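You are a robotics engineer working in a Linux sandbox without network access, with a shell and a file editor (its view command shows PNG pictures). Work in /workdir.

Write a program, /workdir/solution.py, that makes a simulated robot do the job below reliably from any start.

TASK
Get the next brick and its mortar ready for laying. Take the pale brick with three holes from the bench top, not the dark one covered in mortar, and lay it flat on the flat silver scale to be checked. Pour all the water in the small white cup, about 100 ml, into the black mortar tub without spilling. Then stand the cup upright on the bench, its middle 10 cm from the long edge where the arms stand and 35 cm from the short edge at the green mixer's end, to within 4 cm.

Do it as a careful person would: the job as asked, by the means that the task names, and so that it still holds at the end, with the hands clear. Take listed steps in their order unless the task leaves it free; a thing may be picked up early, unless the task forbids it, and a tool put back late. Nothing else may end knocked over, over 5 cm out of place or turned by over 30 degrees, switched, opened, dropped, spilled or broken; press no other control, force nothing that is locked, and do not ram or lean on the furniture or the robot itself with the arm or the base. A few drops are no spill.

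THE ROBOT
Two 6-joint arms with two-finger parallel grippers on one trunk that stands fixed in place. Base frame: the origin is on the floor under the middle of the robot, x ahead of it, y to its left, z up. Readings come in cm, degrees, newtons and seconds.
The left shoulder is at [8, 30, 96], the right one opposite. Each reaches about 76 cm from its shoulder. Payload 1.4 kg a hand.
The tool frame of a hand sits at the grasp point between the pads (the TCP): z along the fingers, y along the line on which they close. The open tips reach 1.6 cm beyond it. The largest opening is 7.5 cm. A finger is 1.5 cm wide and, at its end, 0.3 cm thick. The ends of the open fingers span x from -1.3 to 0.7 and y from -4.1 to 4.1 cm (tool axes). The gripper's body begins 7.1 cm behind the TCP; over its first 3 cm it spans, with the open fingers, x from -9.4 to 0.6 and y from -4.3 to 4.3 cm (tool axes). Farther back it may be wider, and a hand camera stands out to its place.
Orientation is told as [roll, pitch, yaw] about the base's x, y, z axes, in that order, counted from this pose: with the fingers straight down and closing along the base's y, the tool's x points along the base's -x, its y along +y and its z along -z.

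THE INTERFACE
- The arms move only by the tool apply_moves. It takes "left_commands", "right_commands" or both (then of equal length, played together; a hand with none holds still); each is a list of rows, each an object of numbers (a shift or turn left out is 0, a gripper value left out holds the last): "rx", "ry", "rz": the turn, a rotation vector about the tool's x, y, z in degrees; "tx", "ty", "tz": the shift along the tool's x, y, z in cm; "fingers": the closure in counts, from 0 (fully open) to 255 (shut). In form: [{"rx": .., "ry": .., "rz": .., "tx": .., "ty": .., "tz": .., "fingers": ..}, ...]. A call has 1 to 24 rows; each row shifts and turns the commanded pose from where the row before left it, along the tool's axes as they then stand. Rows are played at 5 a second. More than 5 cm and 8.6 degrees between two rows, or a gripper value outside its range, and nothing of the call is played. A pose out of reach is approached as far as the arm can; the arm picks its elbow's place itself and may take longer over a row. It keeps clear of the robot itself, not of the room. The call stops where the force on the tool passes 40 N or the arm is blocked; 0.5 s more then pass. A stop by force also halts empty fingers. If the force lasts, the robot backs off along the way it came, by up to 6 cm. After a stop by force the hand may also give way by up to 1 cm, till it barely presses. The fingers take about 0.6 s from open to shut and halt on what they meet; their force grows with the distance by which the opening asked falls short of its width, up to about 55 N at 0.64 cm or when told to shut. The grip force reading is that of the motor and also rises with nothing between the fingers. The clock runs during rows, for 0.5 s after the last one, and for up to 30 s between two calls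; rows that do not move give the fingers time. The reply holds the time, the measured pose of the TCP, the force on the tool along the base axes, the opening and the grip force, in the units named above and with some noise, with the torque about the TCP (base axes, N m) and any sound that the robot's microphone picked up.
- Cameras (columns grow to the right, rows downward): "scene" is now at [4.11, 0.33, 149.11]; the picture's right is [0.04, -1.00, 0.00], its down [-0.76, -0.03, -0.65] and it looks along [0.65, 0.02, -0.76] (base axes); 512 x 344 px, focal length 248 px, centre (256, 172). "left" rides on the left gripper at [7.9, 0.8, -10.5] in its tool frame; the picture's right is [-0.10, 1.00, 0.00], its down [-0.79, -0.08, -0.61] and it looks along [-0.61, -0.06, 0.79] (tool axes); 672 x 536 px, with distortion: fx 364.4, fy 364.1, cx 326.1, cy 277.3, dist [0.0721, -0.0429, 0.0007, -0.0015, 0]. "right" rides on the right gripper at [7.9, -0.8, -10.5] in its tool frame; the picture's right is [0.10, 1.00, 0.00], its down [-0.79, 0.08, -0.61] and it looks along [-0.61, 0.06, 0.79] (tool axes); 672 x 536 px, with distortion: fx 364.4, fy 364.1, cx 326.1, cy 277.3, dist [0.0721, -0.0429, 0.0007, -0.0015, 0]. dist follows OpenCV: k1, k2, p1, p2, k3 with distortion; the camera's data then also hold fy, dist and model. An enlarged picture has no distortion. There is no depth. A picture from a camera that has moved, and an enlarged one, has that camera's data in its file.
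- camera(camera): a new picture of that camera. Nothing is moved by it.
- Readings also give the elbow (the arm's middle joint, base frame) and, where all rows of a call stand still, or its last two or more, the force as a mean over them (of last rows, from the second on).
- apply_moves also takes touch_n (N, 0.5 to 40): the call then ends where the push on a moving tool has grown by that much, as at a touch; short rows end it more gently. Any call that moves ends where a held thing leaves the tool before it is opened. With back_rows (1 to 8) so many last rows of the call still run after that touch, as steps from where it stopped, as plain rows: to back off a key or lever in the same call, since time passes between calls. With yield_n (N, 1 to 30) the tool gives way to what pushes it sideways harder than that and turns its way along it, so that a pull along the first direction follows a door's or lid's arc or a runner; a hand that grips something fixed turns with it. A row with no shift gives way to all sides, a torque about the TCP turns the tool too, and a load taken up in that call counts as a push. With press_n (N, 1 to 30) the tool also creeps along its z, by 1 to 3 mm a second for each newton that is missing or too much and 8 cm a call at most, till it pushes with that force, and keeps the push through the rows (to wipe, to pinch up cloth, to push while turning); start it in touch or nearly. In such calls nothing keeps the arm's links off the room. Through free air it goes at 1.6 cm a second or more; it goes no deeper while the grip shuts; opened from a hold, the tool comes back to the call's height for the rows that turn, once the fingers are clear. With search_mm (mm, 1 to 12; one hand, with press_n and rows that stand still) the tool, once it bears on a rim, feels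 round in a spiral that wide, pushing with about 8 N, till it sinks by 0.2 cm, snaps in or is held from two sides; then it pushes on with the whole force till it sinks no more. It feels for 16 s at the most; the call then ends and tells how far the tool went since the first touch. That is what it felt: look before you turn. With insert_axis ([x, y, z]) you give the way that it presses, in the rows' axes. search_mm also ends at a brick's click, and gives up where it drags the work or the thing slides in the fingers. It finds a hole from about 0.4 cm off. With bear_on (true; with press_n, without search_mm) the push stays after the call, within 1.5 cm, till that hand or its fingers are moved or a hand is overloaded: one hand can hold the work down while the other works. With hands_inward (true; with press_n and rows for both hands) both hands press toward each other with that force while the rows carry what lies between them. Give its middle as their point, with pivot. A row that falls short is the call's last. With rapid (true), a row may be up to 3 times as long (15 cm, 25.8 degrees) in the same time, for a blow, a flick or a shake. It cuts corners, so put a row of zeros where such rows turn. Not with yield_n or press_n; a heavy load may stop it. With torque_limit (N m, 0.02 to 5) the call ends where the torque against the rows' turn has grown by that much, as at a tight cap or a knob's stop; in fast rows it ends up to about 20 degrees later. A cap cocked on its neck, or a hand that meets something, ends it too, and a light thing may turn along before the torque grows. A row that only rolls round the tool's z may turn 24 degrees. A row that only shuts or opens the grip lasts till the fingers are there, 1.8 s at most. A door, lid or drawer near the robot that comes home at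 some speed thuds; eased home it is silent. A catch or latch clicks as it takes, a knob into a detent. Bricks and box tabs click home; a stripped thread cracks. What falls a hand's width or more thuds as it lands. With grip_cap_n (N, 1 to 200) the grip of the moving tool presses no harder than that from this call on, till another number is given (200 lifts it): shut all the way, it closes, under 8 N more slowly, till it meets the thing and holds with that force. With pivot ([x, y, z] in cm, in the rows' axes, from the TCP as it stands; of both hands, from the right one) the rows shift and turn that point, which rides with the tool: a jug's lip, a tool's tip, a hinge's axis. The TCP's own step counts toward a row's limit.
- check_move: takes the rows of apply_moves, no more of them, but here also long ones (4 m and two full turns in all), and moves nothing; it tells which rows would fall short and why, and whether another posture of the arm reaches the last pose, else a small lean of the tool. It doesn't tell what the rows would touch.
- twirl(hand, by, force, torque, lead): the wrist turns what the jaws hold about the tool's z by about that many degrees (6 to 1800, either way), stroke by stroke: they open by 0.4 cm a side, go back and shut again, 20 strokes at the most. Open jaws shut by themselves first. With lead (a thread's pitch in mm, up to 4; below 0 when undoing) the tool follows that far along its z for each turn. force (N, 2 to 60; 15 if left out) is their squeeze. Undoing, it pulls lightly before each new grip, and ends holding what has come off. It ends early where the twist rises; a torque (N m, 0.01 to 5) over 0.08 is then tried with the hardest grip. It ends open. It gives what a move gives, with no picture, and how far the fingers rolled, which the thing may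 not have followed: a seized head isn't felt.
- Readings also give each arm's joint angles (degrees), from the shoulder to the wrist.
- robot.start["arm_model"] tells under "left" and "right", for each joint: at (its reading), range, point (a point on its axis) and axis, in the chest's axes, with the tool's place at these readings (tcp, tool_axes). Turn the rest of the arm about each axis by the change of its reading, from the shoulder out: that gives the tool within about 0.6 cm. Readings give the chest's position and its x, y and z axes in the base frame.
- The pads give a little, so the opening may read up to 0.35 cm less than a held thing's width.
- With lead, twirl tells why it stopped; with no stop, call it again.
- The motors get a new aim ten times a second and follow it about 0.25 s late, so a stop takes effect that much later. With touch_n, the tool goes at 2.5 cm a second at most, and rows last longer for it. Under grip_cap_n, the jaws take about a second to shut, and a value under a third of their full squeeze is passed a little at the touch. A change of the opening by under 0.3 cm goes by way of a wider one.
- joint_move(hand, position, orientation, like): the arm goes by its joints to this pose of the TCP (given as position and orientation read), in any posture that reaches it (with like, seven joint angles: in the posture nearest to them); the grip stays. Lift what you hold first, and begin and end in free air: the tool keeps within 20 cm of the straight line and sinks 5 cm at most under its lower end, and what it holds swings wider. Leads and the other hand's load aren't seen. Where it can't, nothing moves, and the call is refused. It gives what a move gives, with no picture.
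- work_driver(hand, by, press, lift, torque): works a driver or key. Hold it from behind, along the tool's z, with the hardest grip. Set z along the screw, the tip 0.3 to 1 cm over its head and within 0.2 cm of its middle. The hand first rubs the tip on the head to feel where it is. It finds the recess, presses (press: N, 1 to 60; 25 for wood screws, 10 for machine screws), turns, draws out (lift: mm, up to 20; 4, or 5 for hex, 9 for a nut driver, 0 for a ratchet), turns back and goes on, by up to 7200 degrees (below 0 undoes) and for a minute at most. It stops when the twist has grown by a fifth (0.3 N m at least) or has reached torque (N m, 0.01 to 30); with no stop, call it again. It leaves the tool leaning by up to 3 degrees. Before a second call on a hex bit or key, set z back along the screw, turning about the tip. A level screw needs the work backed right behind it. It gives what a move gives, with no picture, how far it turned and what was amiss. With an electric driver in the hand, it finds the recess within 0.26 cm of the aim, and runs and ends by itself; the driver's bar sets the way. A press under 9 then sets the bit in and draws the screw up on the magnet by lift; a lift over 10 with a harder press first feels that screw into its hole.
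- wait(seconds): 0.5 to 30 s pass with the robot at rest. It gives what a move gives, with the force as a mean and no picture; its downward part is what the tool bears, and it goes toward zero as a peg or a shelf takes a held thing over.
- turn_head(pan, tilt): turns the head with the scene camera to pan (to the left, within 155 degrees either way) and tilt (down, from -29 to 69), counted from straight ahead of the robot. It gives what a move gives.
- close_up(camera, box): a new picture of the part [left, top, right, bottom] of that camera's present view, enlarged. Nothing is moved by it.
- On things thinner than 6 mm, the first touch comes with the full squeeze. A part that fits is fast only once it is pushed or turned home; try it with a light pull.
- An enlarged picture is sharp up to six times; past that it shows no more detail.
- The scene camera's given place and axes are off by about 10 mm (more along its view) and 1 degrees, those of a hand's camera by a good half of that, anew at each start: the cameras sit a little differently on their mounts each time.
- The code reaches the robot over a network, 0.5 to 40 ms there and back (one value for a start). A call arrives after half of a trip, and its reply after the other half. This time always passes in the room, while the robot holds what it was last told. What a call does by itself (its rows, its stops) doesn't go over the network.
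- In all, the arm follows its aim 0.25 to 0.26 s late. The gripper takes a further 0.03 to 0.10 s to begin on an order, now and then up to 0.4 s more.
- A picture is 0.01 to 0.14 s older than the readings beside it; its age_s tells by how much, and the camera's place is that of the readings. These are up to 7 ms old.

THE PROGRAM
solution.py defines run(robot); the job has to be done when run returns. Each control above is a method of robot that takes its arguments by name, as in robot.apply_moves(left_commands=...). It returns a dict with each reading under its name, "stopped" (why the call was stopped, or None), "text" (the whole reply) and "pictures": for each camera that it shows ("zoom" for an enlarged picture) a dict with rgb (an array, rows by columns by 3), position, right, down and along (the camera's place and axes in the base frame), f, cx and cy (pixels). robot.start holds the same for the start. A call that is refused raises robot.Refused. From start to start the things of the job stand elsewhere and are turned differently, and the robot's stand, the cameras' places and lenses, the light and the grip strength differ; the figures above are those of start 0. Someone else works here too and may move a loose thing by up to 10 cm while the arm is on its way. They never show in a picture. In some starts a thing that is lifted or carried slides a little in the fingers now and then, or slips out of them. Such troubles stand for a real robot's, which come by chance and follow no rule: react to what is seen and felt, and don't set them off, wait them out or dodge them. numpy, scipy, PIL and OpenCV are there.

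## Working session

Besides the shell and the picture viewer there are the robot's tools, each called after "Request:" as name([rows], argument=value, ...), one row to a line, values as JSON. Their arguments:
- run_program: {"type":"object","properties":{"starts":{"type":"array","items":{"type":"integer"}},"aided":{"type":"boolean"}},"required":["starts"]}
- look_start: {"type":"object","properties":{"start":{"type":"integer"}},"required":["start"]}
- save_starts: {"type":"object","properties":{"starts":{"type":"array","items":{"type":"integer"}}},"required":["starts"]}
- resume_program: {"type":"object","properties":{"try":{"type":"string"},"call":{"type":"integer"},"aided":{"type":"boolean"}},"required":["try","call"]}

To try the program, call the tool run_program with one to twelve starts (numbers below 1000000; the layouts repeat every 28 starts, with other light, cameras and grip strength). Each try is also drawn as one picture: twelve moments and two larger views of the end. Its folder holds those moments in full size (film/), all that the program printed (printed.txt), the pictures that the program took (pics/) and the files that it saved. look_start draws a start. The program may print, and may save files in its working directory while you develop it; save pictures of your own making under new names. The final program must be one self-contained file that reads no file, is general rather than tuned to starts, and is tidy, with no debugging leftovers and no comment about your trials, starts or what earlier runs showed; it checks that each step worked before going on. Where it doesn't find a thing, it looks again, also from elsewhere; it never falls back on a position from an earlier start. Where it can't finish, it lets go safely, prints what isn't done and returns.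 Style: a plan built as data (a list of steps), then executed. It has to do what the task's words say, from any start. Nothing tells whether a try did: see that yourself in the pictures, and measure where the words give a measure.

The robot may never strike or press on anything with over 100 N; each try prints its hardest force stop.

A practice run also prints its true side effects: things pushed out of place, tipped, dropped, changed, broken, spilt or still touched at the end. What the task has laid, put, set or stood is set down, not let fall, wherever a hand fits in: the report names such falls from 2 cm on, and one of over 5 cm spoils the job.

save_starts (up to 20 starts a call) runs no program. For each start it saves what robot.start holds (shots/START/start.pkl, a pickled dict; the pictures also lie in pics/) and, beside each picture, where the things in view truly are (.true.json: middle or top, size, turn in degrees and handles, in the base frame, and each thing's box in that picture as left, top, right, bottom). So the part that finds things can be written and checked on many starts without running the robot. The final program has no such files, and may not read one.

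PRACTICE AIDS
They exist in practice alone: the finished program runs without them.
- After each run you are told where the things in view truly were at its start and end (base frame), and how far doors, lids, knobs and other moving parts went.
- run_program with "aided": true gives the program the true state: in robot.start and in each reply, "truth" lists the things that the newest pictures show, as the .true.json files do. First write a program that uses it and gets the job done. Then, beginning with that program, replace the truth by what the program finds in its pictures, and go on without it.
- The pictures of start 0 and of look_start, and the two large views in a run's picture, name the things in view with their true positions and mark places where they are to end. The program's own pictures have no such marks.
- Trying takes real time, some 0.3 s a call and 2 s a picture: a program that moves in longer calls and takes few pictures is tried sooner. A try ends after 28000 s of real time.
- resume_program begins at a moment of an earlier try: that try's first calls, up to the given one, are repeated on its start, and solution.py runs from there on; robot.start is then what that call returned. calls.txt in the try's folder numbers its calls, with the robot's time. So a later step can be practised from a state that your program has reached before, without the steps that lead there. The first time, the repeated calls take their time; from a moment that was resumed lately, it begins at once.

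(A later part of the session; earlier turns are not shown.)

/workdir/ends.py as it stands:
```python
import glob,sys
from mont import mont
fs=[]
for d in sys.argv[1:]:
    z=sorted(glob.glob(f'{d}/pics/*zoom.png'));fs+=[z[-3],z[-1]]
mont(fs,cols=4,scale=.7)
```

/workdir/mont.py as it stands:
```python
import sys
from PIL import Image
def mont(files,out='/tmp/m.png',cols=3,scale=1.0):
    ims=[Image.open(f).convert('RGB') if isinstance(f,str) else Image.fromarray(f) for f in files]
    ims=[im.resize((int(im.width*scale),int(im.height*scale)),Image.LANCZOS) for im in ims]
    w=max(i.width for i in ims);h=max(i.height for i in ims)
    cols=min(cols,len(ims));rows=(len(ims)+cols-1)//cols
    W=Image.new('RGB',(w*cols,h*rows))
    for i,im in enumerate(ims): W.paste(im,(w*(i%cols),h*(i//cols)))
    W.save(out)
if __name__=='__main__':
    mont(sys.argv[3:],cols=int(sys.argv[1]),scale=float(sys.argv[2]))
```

Request:
run_program(starts=[560,561,562,563,564,565,566,567,568,569,570,571])

```text
start 560: the program ran to its end; ended at 191 s after 132 calls; force stops 0; side effects: none; picture: runs/056_start560/film.png
truly, at the start (base frame, cm): chipped brick middle [58.9, -31.5, 90.8], turned 114.0 degrees; kitchen scale middle [56.0, -7.4, 88.9], turned -90.0 degrees; dosing cup middle [43.6, 12.2, 92.3], turned -92.0 degrees; mortar tub middle [60.0, 12.6, 92.8], turned -90.0 degrees; bench front strip top [50.5, -28.0, 88.0], turned -90.0 degrees; kitchen scale tare button middle [47.3, -13.9, 89.9], slid to -0.0 (shut 0.0, open 0.2); top tool chest drawer middle [55.2, 11.5, 64.6], slid to 0.0 (shut 0.0, open 37.5); measuring jug middle [73.0, 20.6, 95.2], turned 90.0 degrees
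truly, at the end (base frame, cm): chipped brick middle [55.5, -7.3, 92.6], turned 141.0 degrees; kitchen scale middle [56.0, -7.4, 88.9], turned -90.0 degrees; dosing cup middle [47.9, 19.7, 92.3], turned -81.0 degrees; mortar tub middle [60.0, 12.6, 92.8], turned -90.0 degrees; bench front strip top [50.5, -28.0, 88.0], turned -90.0 degrees; gauging trowel middle [48.0, -80.5, 90.8], turned -90.0 degrees
truly, parts that move: kitchen scale tare button slides from 0 (shut) to 2 (open) mm: -0 at the start, -0 to -0 on the way, -0 at the end; top tool chest drawer slides from 0 (shut) to 375 (open) mm: 0 at the start, 0 to 0 on the way, 0 at the end; mixer switch turns from -60 (shut) to 60 (open) degrees: -60 at the start, -60 to -60 on the way, -60 at the end; belt start button slides from 0 (shut) to 4 (open) mm: -0 at the start, -0 to -0 on the way, -0 at the end; belt direction switch turns from -35 (shut) to 35 (open) degrees: -35 at the start, -35 to -35 on the way, -35 at the end; belt stop button slides from 0 (shut) to 4 (open) mm: -0 at the start, -0 to -0 on the way, -0 at the end; emergency stop slides from 0 (shut) to 7 (open) mm: 0 at the start, 0 to 0 on the way, 0 at the end; belt speed switch turns from -35 (shut) to 35 (open) degrees: -35 at the start, -35 to -35 on the way, -35 at the end
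All done.

start 561: the program ran to its end; ended at 195 s after 133 calls; force stops 0; side effects: none; picture: runs/056_start561/film.png
truly, at the start (base frame, cm): chipped brick middle [48.1, -49.0, 90.8], turned 99.0 degrees; kitchen scale middle [51.0, -18.2, 88.9], turned -90.0 degrees; dosing cup middle [36.6, 9.1, 92.3], turned 44.0 degrees; mortar tub middle [55.0, 1.8, 92.8], turned -90.0 degrees; bench front strip top [45.5, -28.0, 88.0], turned -90.0 degrees; gauging trowel middle [43.0, -80.5, 90.8], turned -90.0 degrees; top tool chest drawer middle [50.2, 11.5, 64.6], slid to 0.0 (shut 0.0, open 37.5); belt direction switch middle [71.7, -60.6, 94.4], turned to -35.0 degrees (shut -35.0, open 35.0); measuring jug middle [68.0, 9.8, 95.2], turned 90.0 degrees; belt speed switch middle [71.7, -67.2, 94.4], turned to -35.0 degrees (shut -35.0, open 35.0)
truly, at the end (base frame, cm): chipped brick middle [51.5, -18.6, 92.6], turned 91.0 degrees; kitchen scale middle [51.0, -18.2, 88.9], turned -90.0 degrees; dosing cup middle [42.4, 20.2, 92.3], turned 63.0 degrees; mortar tub middle [55.0, 1.8, 92.8], turned -90.0 degrees; bench front strip top [45.5, -28.0, 88.0], turned -90.0 degrees; gauging trowel middle [43.0, -80.5, 90.8], turned -90.0 degrees; kitchen scale tare button middle [42.3, -24.7, 89.9], slid to -0.0 (shut 0.0, open 0.2); belt start button middle [65.4, -60.6, 94.3], slid to -0.0 (shut 0.0, open 0.4); belt stop button middle [65.4, -67.2, 94.3], slid to -0.0 (shut 0.0, open 0.4)
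truly, parts that move: top tool chest drawer slides from 0 (shut) to 375 (open) mm: 0 at the start, 0 to 0 on the way, 0 at the end; belt direction switch turns from -35 (shut) to 35 (open) degrees: -35 at the start, -35 to -35 on the way, -35 at the end; belt speed switch turns from -35 (shut) to 35 (open) degrees: -35 at the start, -35 to -35 on the way, -35 at the end; mixer switch turns from -60 (shut) to 60 (open) degrees: -60 at the start, -60 to -60 on the way, -60 at the end; kitchen scale tare button slides from 0 (shut) to 2 (open) mm: -0 at the start, -0 to -0 on the way, -0 at the end; belt start button slides from 0 (shut) to 4 (open) mm: -0 at the start, -0 to -0 on the way, -0 at the end; belt stop button slides from 0 (shut) to 4 (open) mm: -0 at the start, -0 to -0 on the way, -0 at the end; emergency stop slides from 0 (shut) to 7 (open) mm: 0 at the start, 0 to 0 on the way, 0 at the end
All done.

start 562: the program ran to its end; ended at 210 s after 143 calls; force stops 0; side effects: none; picture: runs/056_start562/film.png
truly, at the start (base frame, cm): chipped brick middle [46.2, -54.2, 90.8], turned 72.0 degrees; kitchen scale middle [56.0, -30.4, 88.9], turned -90.0 degrees; dosing cup middle [42.5, -9.5, 92.3], turned -38.0 degrees; mortar tub middle [60.0, -10.4, 92.8], turned -90.0 degrees; bench front strip top [50.5, -33.0, 88.0], turned -90.0 degrees; gauging trowel middle [48.0, -85.5, 90.8], turned -90.0 degrees; top tool chest drawer middle [55.2, 6.5, 64.6], slid to 0.0 (shut 0.0, open 37.5)
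truly, at the end (base frame, cm): chipped brick middle [56.2, -30.6, 92.6], turned 89.0 degrees; kitchen scale middle [56.0, -30.4, 88.9], turned -90.0 degrees; dosing cup middle [47.8, 15.3, 92.3], turned -41.0 degrees; mortar tub middle [60.0, -10.4, 92.8], turned -90.0 degrees; bench front strip top [50.5, -33.0, 88.0], turned -90.0 degrees; gauging trowel middle [48.0, -85.5, 90.8], turned -90.0 degrees; kitchen scale tare button middle [47.3, -36.9, 89.9], slid to -0.0 (shut 0.0, open 0.2)
truly, parts that move: top tool chest drawer slides from 0 (shut) to 375 (open) mm: 0 at the start, 0 to 0 on the way, 0 at the end; mixer switch turns from -60 (shut) to 60 (open) degrees: -60 at the start, -60 to -60 on the way, -60 at the end; kitchen scale tare button slides from 0 (shut) to 2 (open) mm: -0 at the start, -0 to -0 on the way, -0 at the end; belt start button slides from 0 (shut) to 4 (open) mm: -0 at the start, -0 to -0 on the way, -0 at the end; belt stop button slides from 0 (shut) to 4 (open) mm: -0 at the start, -0 to -0 on the way, -0 at the end; belt direction switch turns from -35 (shut) to 35 (open) degrees: -35 at the start, -35 to -35 on the way, -35 at the end; belt speed switch turns from -35 (shut) to 35 (open) degrees: -35 at the start, -35 to -35 on the way, -35 at the end; emergency stop slides from 0 (shut) to 7 (open) mm: 0 at the start, 0 to 0 on the way, 0 at the end
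All done.

start 563: the program ran to its end; ended at 201 s after 139 calls; force stops 0; side effects: none; picture: runs/056_start563/film.png
truly, at the start (base frame, cm): chipped brick middle [52.4, -35.2, 90.8], turned 49.0 degrees; kitchen scale middle [56.0, -13.6, 88.9], turned -90.0 degrees; dosing cup middle [40.4, 8.4, 92.3], turned -89.0 degrees; mortar tub middle [60.0, 6.4, 92.8], turned -90.0 degrees; bench front strip top [50.5, -33.0, 88.0], turned -90.0 degrees; top tool chest drawer middle [55.2, 6.5, 64.6], slid to 0.0 (shut 0.0, open 37.5)
truly, at the end (base frame, cm): chipped brick middle [57.2, -14.2, 92.6], turned 90.0 degrees; kitchen scale middle [56.0, -13.6, 88.9], turned -90.0 degrees; dosing cup middle [47.4, 14.8, 92.3], turned -75.0 degrees; mortar tub middle [60.0, 6.4, 92.8], turned -90.0 degrees; bench front strip top [50.5, -33.0, 88.0], turned -90.0 degrees; gauging trowel middle [48.0, -85.5, 90.8], turned -90.0 degrees
truly, parts that move: top tool chest drawer slides from 0 (shut) to 375 (open) mm: 0 at the start, 0 to 0 on the way, 0 at the end; mixer switch turns from -60 (shut) to 60 (open) degrees: -60 at the start, -60 to -60 on the way, -60 at the end; kitchen scale tare button slides from 0 (shut) to 2 (open) mm: -0 at the start, -0 to -0 on the way, -0 at the end; belt direction switch turns from -35 (shut) to 35 (open) degrees: -35 at the start, -35 to -35 on the way, -35 at the end; belt start button slides from 0 (shut) to 4 (open) mm: -0 at the start, -0 to -0 on the way, -0 at the end; belt speed switch turns from -35 (shut) to 35 (open) degrees: -35 at the start, -35 to -35 on the way, -35 at the end; emergency stop slides from 0 (shut) to 7 (open) mm: 0 at the start, 0 to 0 on the way, 0 at the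 end; belt stop button slides from 0 (shut) to 4 (open) mm: -0 at the start, -0 to -0 on the way, -0 at the end
All done.

start 564: the program ran to its end; ended at 203 s after 141 calls; force stops 0; side effects: none; picture: runs/056_start564/film.png
truly, at the start (base frame, cm): chipped brick middle [56.0, -41.0, 90.8], turned 123.0 degrees; kitchen scale middle [56.0, -15.2, 88.9], turned -90.0 degrees; dosing cup middle [45.5, 12.7, 92.3], turned 94.0 degrees; mortar tub middle [60.0, 4.8, 92.8], turned -90.0 degrees; bench front strip top [50.5, -28.0, 88.0], turned -90.0 degrees; gauging trowel middle [48.0, -80.5, 90.8], turned -90.0 degrees; top tool chest drawer middle [55.2, 11.5, 64.6], slid to 0.0 (shut 0.0, open 37.5)
truly, at the end (base frame, cm): chipped brick middle [56.1, -15.2, 92.6], turned 150.0 degrees; kitchen scale middle [56.0, -15.2, 88.9], turned -90.0 degrees; dosing cup middle [47.2, 20.0, 92.3], turned 114.0 degrees; mortar tub middle [60.0, 4.8, 92.8], turned -90.0 degrees; bench front strip top [50.5, -28.0, 88.0], turned -90.0 degrees; gauging trowel middle [48.0, -80.5, 90.8], turned -90.0 degrees
truly, parts that move: top tool chest drawer slides from 0 (shut) to 375 (open) mm: 0 at the start, 0 to 0 on the way, 0 at the end; mixer switch turns from -60 (shut) to 60 (open) degrees: -60 at the start, -60 to -60 on the way, -60 at the end; kitchen scale tare button slides from 0 (shut) to 2 (open) mm: -0 at the start, -0 to -0 on the way, -0 at the end; belt direction switch turns from -35 (shut) to 35 (open) degrees: -35 at the start, -35 to -35 on the way, -35 at the end; belt speed switch turns from -35 (shut) to 35 (open) degrees: -35 at the start, -35 to -35 on the way, -35 at the end; emergency stop slides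 from 0 (shut) to 7 (open) mm: 0 at the start, 0 to 0 on the way, 0 at the end; feed power switch turns from 0 (shut) to 90 (open) degrees: 90 at the start, 90 to 90 on the way, 90 at the end; second tool chest drawer slides from 0 (shut) to 375 (open) mm: 0 at the start, 0 to 0 on the way, 0 at the end
All done.

start 565: the program ran to its end; ended at 190 s after 134 calls; force stops 0; side effects: none; picture: runs/056_start565/film.png
truly, at the start (base frame, cm): chipped brick middle [45.7, -30.3, 90.8], turned -87.0 degrees; kitchen scale middle [46.9, -8.6, 88.9], turned 87.0 degrees; dosing cup middle [41.1, 8.0, 92.3], turned 88.0 degrees; mortar tub middle [55.0, 11.5, 92.8], turned -90.0 degrees; bench front strip top [45.5, -28.0, 88.0], turned -90.0 degrees; top tool chest drawer middle [50.2, 11.5, 64.6], slid to 0.0 (shut 0.0, open 37.5); kitchen scale tare button middle [55.9, -2.6, 89.9], slid to -0.0 (shut 0.0, open 0.2); measuring jug middle [68.0, 19.5, 95.2], turned 90.0 degrees
truly, at the end (base frame, cm): chipped brick middle [46.7, -8.2, 92.6], turned -83.0 degrees; kitchen scale middle [46.9, -8.6, 88.9], turned 87.0 degrees; dosing cup middle [42.6, 19.3, 92.3], turned 124.0 degrees; mortar tub middle [55.0, 11.5, 92.8], turned -90.0 degrees; bench front strip top [45.5, -28.0, 88.0], turned -90.0 degrees; gauging trowel middle [43.0, -80.5, 90.8], turned -90.0 degrees; belt start button middle [65.4, -60.6, 94.3], slid to -0.0 (shut 0.0, open 0.4)
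truly, parts that move: top tool chest drawer slides from 0 (shut) to 375 (open) mm: 0 at the start, 0 to 0 on the way, 0 at the end; kitchen scale tare button slides from 0 (shut) to 2 (open) mm: -0 at the start, -0 to -0 on the way, -0 at the end; mixer switch turns from -60 (shut) to 60 (open) degrees: -60 at the start, -60 to -60 on the way, -60 at the end; mixer paddle turns from 0 (shut) to 360 (open) degrees: -0 at the start, -0 to -0 on the way, -0 at the end; belt start button slides from 0 (shut) to 4 (open) mm: -0 at the start, -0 to -0 on the way, -0 at the end; belt direction switch turns from -35 (shut) to 35 (open) degrees: -35 at the start, -35 to -35 on the way, -35 at the end; belt stop button slides from 0 (shut) to 4 (open) mm: -0 at the start, -0 to -0 on the way, -0 at the end; belt speed switch turns from -35 (shut) to 35 (open) degrees: -35 at the start, -35 to -35 on the way, -35 at the end
All done.

start 566: the program ran to its end; ended at 197 s after 137 calls; force stops 0; side effects: none; picture: runs/056_start566/film.png
truly, at the start (base frame, cm): chipped brick middle [51.4, -32.0, 90.8], turned 165.0 degrees; kitchen scale middle [56.0, -5.5, 88.9], turned -90.0 degrees; dosing cup middle [46.0, 19.1, 92.3], turned -132.0 degrees; mortar tub middle [60.0, 14.5, 92.8], turned -90.0 degrees; bench front strip top [50.5, -8.0, 88.0], turned -90.0 degrees; kitchen scale tare button middle [47.3, -12.0, 89.9], slid to -0.0 (shut 0.0, open 0.2); gauging trowel middle [48.0, -60.5, 90.8], turned -90.0 degrees; top tool chest drawer middle [55.2, 31.5, 64.6], slid to 0.0 (shut 0.0, open 37.5); belt start button middle [70.4, -40.6, 94.3], slid to -0.0 (shut 0.0, open 0.4); measuring jug middle [73.0, 22.6, 95.2], turned 90.0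 degrees; belt stop button middle [70.4, -47.2, 94.3], slid to -0.0 (shut 0.0, open 0.4); second tool chest drawer middle [55.2, 31.5, 51.0], slid to 0.0 (shut 0.0, open 37.5)
truly, at the end (base frame, cm): chipped brick middle [54.2, -5.5, 92.6], turned 170.0 degrees; kitchen scale middle [56.0, -5.5, 88.9], turned -90.0 degrees; dosing cup middle [47.5, 40.0, 92.3], turned -103.0 degrees; mortar tub middle [60.0, 14.5, 92.8], turned -90.0 degrees; gauging trowel middle [48.0, -60.5, 90.8], turned -90.0 degrees
truly, parts that move: kitchen scale tare button slides from 0 (shut) to 2 (open) mm: -0 at the start, -0 to -0 on the way, -0 at the end; top tool chest drawer slides from 0 (shut) to 375 (open) mm: 0 at the start, 0 to 0 on the way, 0 at the end; belt start button slides from 0 (shut) to 4 (open) mm: -0 at the start, -0 to -0 on the way, -0 at the end; belt stop button slides from 0 (shut) to 4 (open) mm: -0 at the start, -0 to -0 on the way, -0 at the end; second tool chest drawer slides from 0 (shut) to 375 (open) mm: 0 at the start, 0 to 0 on the way, 0 at the end; belt direction switch turns from -35 (shut) to 35 (open) degrees: -35 at the start, -35 to -35 on the way, -35 at the end; belt speed switch turns from -35 (shut) to 35 (open) degrees: -35 at the start, -35 to -35 on the way, -35 at the end; emergency stop slides from 0 (shut) to 7 (open) mm: 0 at the start, 0 to 0 on the way, 0 at the end
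All done.

start 567: the program ran to its end; ended at 253 s after 168 calls; force stops 0; side effects: none; picture: runs/056_start567/film.png
truly, at the start (base frame, cm): chipped brick middle [56.5, -50.3, 90.8], turned 82.0 degrees; kitchen scale middle [56.0, -20.1, 88.9], turned -90.0 degrees; dosing cup middle [41.2, 1.3, 92.3], turned 94.0 degrees; mortar tub middle [56.2, 1.2, 92.8], turned -99.0 degrees; bench front strip top [50.5, -28.0, 88.0], turned -90.0 degrees; gauging trowel middle [48.0, -80.5, 90.8], turned -90.0 degrees; kitchen scale tare button middle [47.3, -26.6, 89.9], slid to -0.0 (shut 0.0, open 0.2); top tool chest drawer middle [55.2, 11.5, 64.6], slid to 0.0 (shut 0.0, open 37.5); belt start button middle [70.4, -60.6, 94.3], slid to -0.0 (shut 0.0, open 0.4); belt stop button middle [70.4, -67.2, 94.3], slid to -0.0 (shut 0.0, open 0.4)
truly, at the end (base frame, cm): chipped brick middle [56.9, -20.5, 92.6], turned 89.0 degrees; kitchen scale middle [56.0, -20.1, 88.9], turned -90.0 degrees; dosing cup middle [48.3, 19.9, 92.3], turned 117.0 degrees; mortar tub middle [56.2, 1.2, 92.8], turned -99.0 degrees; bench front strip top [50.5, -28.0, 88.0], turned -90.0 degrees; gauging trowel middle [48.0, -80.5, 90.8], turned -90.0 degrees; kitchen scale tare button middle [47.3, -26.6, 89.9], slid to -0.0 (shut 0.0, open 0.2)
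truly, parts that move: kitchen scale tare button slides from 0 (shut) to 2 (open) mm: -0 at the start, -0 to -0 on the way, -0 at the end; top tool chest drawer slides from 0 (shut) to 375 (open) mm: 0 at the start, 0 to 0 on the way, 0 at the end; belt start button slides from 0 (shut) to 4 (open) mm: -0 at the start, -0 to -0 on the way, -0 at the end; belt stop button slides from 0 (shut) to 4 (open) mm: -0 at the start, -0 to -0 on the way, -0 at the end; mixer switch turns from -60 (shut) to 60 (open) degrees: -60 at the start, -60 to -60 on the way, -60 at the end; belt direction switch turns from -35 (shut) to 35 (open) degrees: -35 at the start, -35 to -35 on the way, -35 at the end; belt speed switch turns from -35 (shut) to 35 (open) degrees: -35 at the start, -35 to -35 on the way, -35 at the end; emergency stop slides from 0 (shut) to 7 (open) mm: 0 at the start, 0 to 0 on the way, 0 at the end
lay the pale brick flat on the scale: the brick is no longer before the hand
All done.

start 568: the program ran to its end; ended at 201 s after 143 calls; force stops 0; side effects: none; picture: runs/056_start568/film.png
truly, at the start (base frame, cm): chipped brick middle [47.2, -46.7, 90.8], turned -106.0 degrees; kitchen scale middle [56.0, -18.9, 88.9], turned -90.0 degrees; dosing cup middle [46.6, 0.2, 92.3], turned -74.0 degrees; mortar tub middle [60.0, 1.1, 92.8], turned -90.0 degrees; bench front strip top [50.5, -23.0, 88.0], turned -90.0 degrees; gauging trowel middle [48.0, -75.5, 90.8], turned -90.0 degrees; top tool chest drawer middle [55.2, 16.5, 64.6], slid to 0.0 (shut 0.0, open 37.5)
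truly, at the end (base frame, cm): chipped brick middle [55.9, -19.6, 92.6], turned -91.0 degrees; kitchen scale middle [56.0, -18.9, 88.9], turned -90.0 degrees; dosing cup middle [47.6, 25.1, 92.3], turned -55.0 degrees; mortar tub middle [60.0, 1.1, 92.8], turned -90.0 degrees; bench front strip top [50.5, -23.0, 88.0], turned -90.0 degrees; gauging trowel middle [48.0, -75.5, 90.8], turned -90.0 degrees; kitchen scale tare button middle [47.3, -25.4, 89.9], slid to -0.0 (shut 0.0, open 0.2)
truly, parts that move: top tool chest drawer slides from 0 (shut) to 375 (open) mm: 0 at the start, 0 to 0 on the way, 0 at the end; kitchen scale tare button slides from 0 (shut) to 2 (open) mm: -0 at the start, -0 to -0 on the way, -0 at the end; belt direction switch turns from -35 (shut) to 35 (open) degrees: -35 at the start, -35 to -35 on the way, -35 at the end; belt speed switch turns from -35 (shut) to 35 (open) degrees: -35 at the start, -35 to -35 on the way, -35 at the end; emergency stop slides from 0 (shut) to 7 (open) mm: 0 at the start, 0 to 0 on the way, 0 at the end; feed power switch turns from 0 (shut) to 90 (open) degrees: 90 at the start, 90 to 90 on the way, 90 at the end; belt start button slides from 0 (shut) to 4 (open) mm: -0 at the start, -0 to -0 on the way, -0 at the end; belt stop button slides from 0 (shut) to 4 (open) mm: -0 at the start, -0 to -0 on the way, -0 at the end
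All done.

start 569: the program ran to its end; ended at 252 s after 172 calls; force stops 0; side effects: none; picture: runs/056_start569/film.png
truly, at the start (base frame, cm): chipped brick middle [58.0, -41.6, 90.8], turned 52.0 degrees; kitchen scale middle [50.3, -15.1, 88.9], turned 76.0 degrees; dosing cup middle [43.2, 11.3, 92.3], turned -159.0 degrees; mortar tub middle [60.0, 7.0, 92.8], turned -90.0 degrees; bench front strip top [50.5, -18.0, 88.0], turned -90.0 degrees; gauging trowel middle [48.0, -70.5, 90.8], turned -90.0 degrees; top tool chest drawer middle [55.2, 21.5, 64.6], slid to 0.0 (shut 0.0, open 37.5); belt stop button middle [70.4, -57.2, 94.3], slid to -0.0 (shut 0.0, open 0.4); belt start button middle [70.4, -50.6, 94.3], slid to -0.0 (shut 0.0, open 0.4); wire brush middle [66.5, -76.0, 90.0], turned -90.0 degrees
truly, at the end (base frame, cm): chipped brick middle [49.9, -14.6, 92.6], turned 77.0 degrees; kitchen scale middle [50.3, -15.1, 88.9], turned 76.0 degrees; dosing cup middle [48.1, 29.9, 92.3], turned -132.0 degrees; mortar tub middle [60.0, 7.0, 92.8], turned -90.0 degrees; gauging trowel middle [48.0, -70.5, 90.8], turned -90.0 degrees
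truly, parts that move: top tool chest drawer slides from 0 (shut) to 375 (open) mm: 0 at the start, 0 to 0 on the way, 0 at the end; belt stop button slides from 0 (shut) to 4 (open) mm: -0 at the start, -0 to -0 on the way, -0 at the end; belt start button slides from 0 (shut) to 4 (open) mm: -0 at the start, -0 to -0 on the way, -0 at the end; belt direction switch turns from -35 (shut) to 35 (open) degrees: -35 at the start, -35 to -35 on the way, -35 at the end; belt speed switch turns from -35 (shut) to 35 (open) degrees: -35 at the start, -35 to -35 on the way, -35 at the end; emergency stop slides from 0 (shut) to 7 (open) mm: 0 at the start, 0 to 0 on the way, 0 at the end; feed power switch turns from 0 (shut) to 90 (open) degrees: 90 at the start, 90 to 90 on the way, 90 at the end; kitchen scale tare button slides from 0 (shut) to 2 (open) mm: -0 at the start, -0 to -0 on the way, -0 at the end
lay the pale brick flat on the scale: the brick is no longer before the hand
lay the pale brick flat on the scale: the right arm stopped: stopped in row 7 (right hand): the held thing left the tool; the commanded pose is now the measured one
All done.

start 570: the program ran to its end; ended at 195 s after 133 calls; force stops 0; side effects: none; picture: runs/056_start570/film.png
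truly, at the start (base frame, cm): chipped brick middle [46.0, -33.4, 90.8], turned -160.0 degrees; kitchen scale middle [54.3, -12.0, 88.9], turned -90.0 degrees; dosing cup middle [40.6, 5.8, 92.3], turned -160.0 degrees; mortar tub middle [58.3, 8.0, 92.8], turned -90.0 degrees; bench front strip top [45.5, -28.0, 88.0], turned -90.0 degrees; gauging trowel middle [43.0, -80.5, 90.8], turned -90.0 degrees; top tool chest drawer middle [50.2, 11.5, 64.6], slid to 0.0 (shut 0.0, open 37.5); belt start button middle [65.4, -60.6, 94.3], slid to -0.0 (shut 0.0, open 0.4); measuring jug middle [71.3, 16.0, 95.2], turned 90.0 degrees; belt stop button middle [65.4, -67.2, 94.3], slid to -0.0 (shut 0.0, open 0.4)
truly, at the end (base frame, cm): chipped brick middle [54.6, -12.0, 92.6], turned 170.0 degrees; kitchen scale middle [54.3, -12.0, 88.9], turned -90.0 degrees; dosing cup middle [42.5, 19.6, 92.3], turned -119.0 degrees; mortar tub middle [58.3, 8.0, 92.8], turned -90.0 degrees; bench front strip top [45.5, -28.0, 88.0], turned -90.0 degrees; gauging trowel middle [43.0, -80.5, 90.8], turned -90.0 degrees; belt stop button middle [65.4, -67.2, 94.3], slid to -0.0 (shut 0.0, open 0.4)
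truly, parts that move: top tool chest drawer slides from 0 (shut) to 375 (open) mm: 0 at the start, 0 to 0 on the way, 0 at the end; belt start button slides from 0 (shut) to 4 (open) mm: -0 at the start, -0 to -0 on the way, -0 at the end; belt stop button slides from 0 (shut) to 4 (open) mm: -0 at the start, -0 to -0 on the way, -0 at the end; mixer switch turns from -60 (shut) to 60 (open) degrees: -60 at the start, -60 to -60 on the way, -60 at the end; mixer paddle turns from 0 (shut) to 360 (open) degrees: -0 at the start, -0 to -0 on the way, -0 at the end; kitchen scale tare button slides from 0 (shut) to 2 (open) mm: -0 at the start, -0 to -0 on the way, -0 at the end; belt direction switch turns from -35 (shut) to 35 (open) degrees: -35 at the start, -35 to -35 on the way, -35 at the end; belt speed switch turns from -35 (shut) to 35 (open) degrees: -35 at the start, -35 to -35 on the way, -35 at the end
All done.

start 571: the program ran to its end; ended at 227 s after 151 calls; force stops 0; side effects: none; picture: runs/056_start571/film.png
truly, at the start (base frame, cm): chipped brick middle [48.0, -31.4, 90.8], turned 23.0 degrees; kitchen scale middle [56.0, -10.3, 88.9], turned -90.0 degrees; dosing cup middle [43.8, 9.9, 92.3], turned 47.0 degrees; mortar tub middle [60.0, 9.7, 92.8], turned -90.0 degrees; bench front strip top [50.5, -8.0, 88.0], turned -90.0 degrees; gauging trowel middle [48.0, -60.5, 90.8], turned -90.0 degrees
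truly, at the end (base frame, cm): chipped brick middle [55.5, -9.2, 92.6], turned 0.0 degrees; kitchen scale middle [56.0, -10.3, 88.9], turned -90.0 degrees; dosing cup middle [47.8, 39.2, 92.3], turned 93.0 degrees; mortar tub middle [60.0, 9.7, 92.8], turned -90.0 degrees; gauging trowel middle [48.0, -60.5, 90.8], turned -90.0 degrees
truly, parts that move: kitchen scale tare button slides from 0 (shut) to 2 (open) mm: -0 at the start, -0 to -0 on the way, -0 at the end; belt start button slides from 0 (shut) to 4 (open) mm: -0 at the start, -0 to -0 on the way, -0 at the end; belt stop button slides from 0 (shut) to 4 (open) mm: -0 at the start, -0 to -0 on the way, -0 at the end; belt direction switch turns from -35 (shut) to 35 (open) degrees: -35 at the start, -35 to -35 on the way, -35 at the end; belt speed switch turns from -35 (shut) to 35 (open) degrees: -35 at the start, -35 to -35 on the way, -35 at the end; emergency stop slides from 0 (shut) to 7 (open) mm: 0 at the start, 0 to 0 on the way, 0 at the end; feed power switch turns from 0 (shut) to 90 (open) degrees: 90 at the start, 90 to 90 on the way, 90 at the end; top tool chest drawer slides from 0 (shut) to 375 (open) mm: 0 at the start, 0 to 0 on the way, 0 at the end
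lay the pale brick flat on the scale: the brick is not where the hand expects it
All done.
```

```bash
cd /workdir && md5sum solution.py final_v3.py && ls runs | tail -5 && python3 ends.py runs/056_*
```

```text
4d241b0ba4b68606fb2a3409c4f34d16  solution.py
4d241b0ba4b68606fb2a3409c4f34d16  final_v3.py
056_start567
056_start568
056_start569
056_start570
056_start571
```

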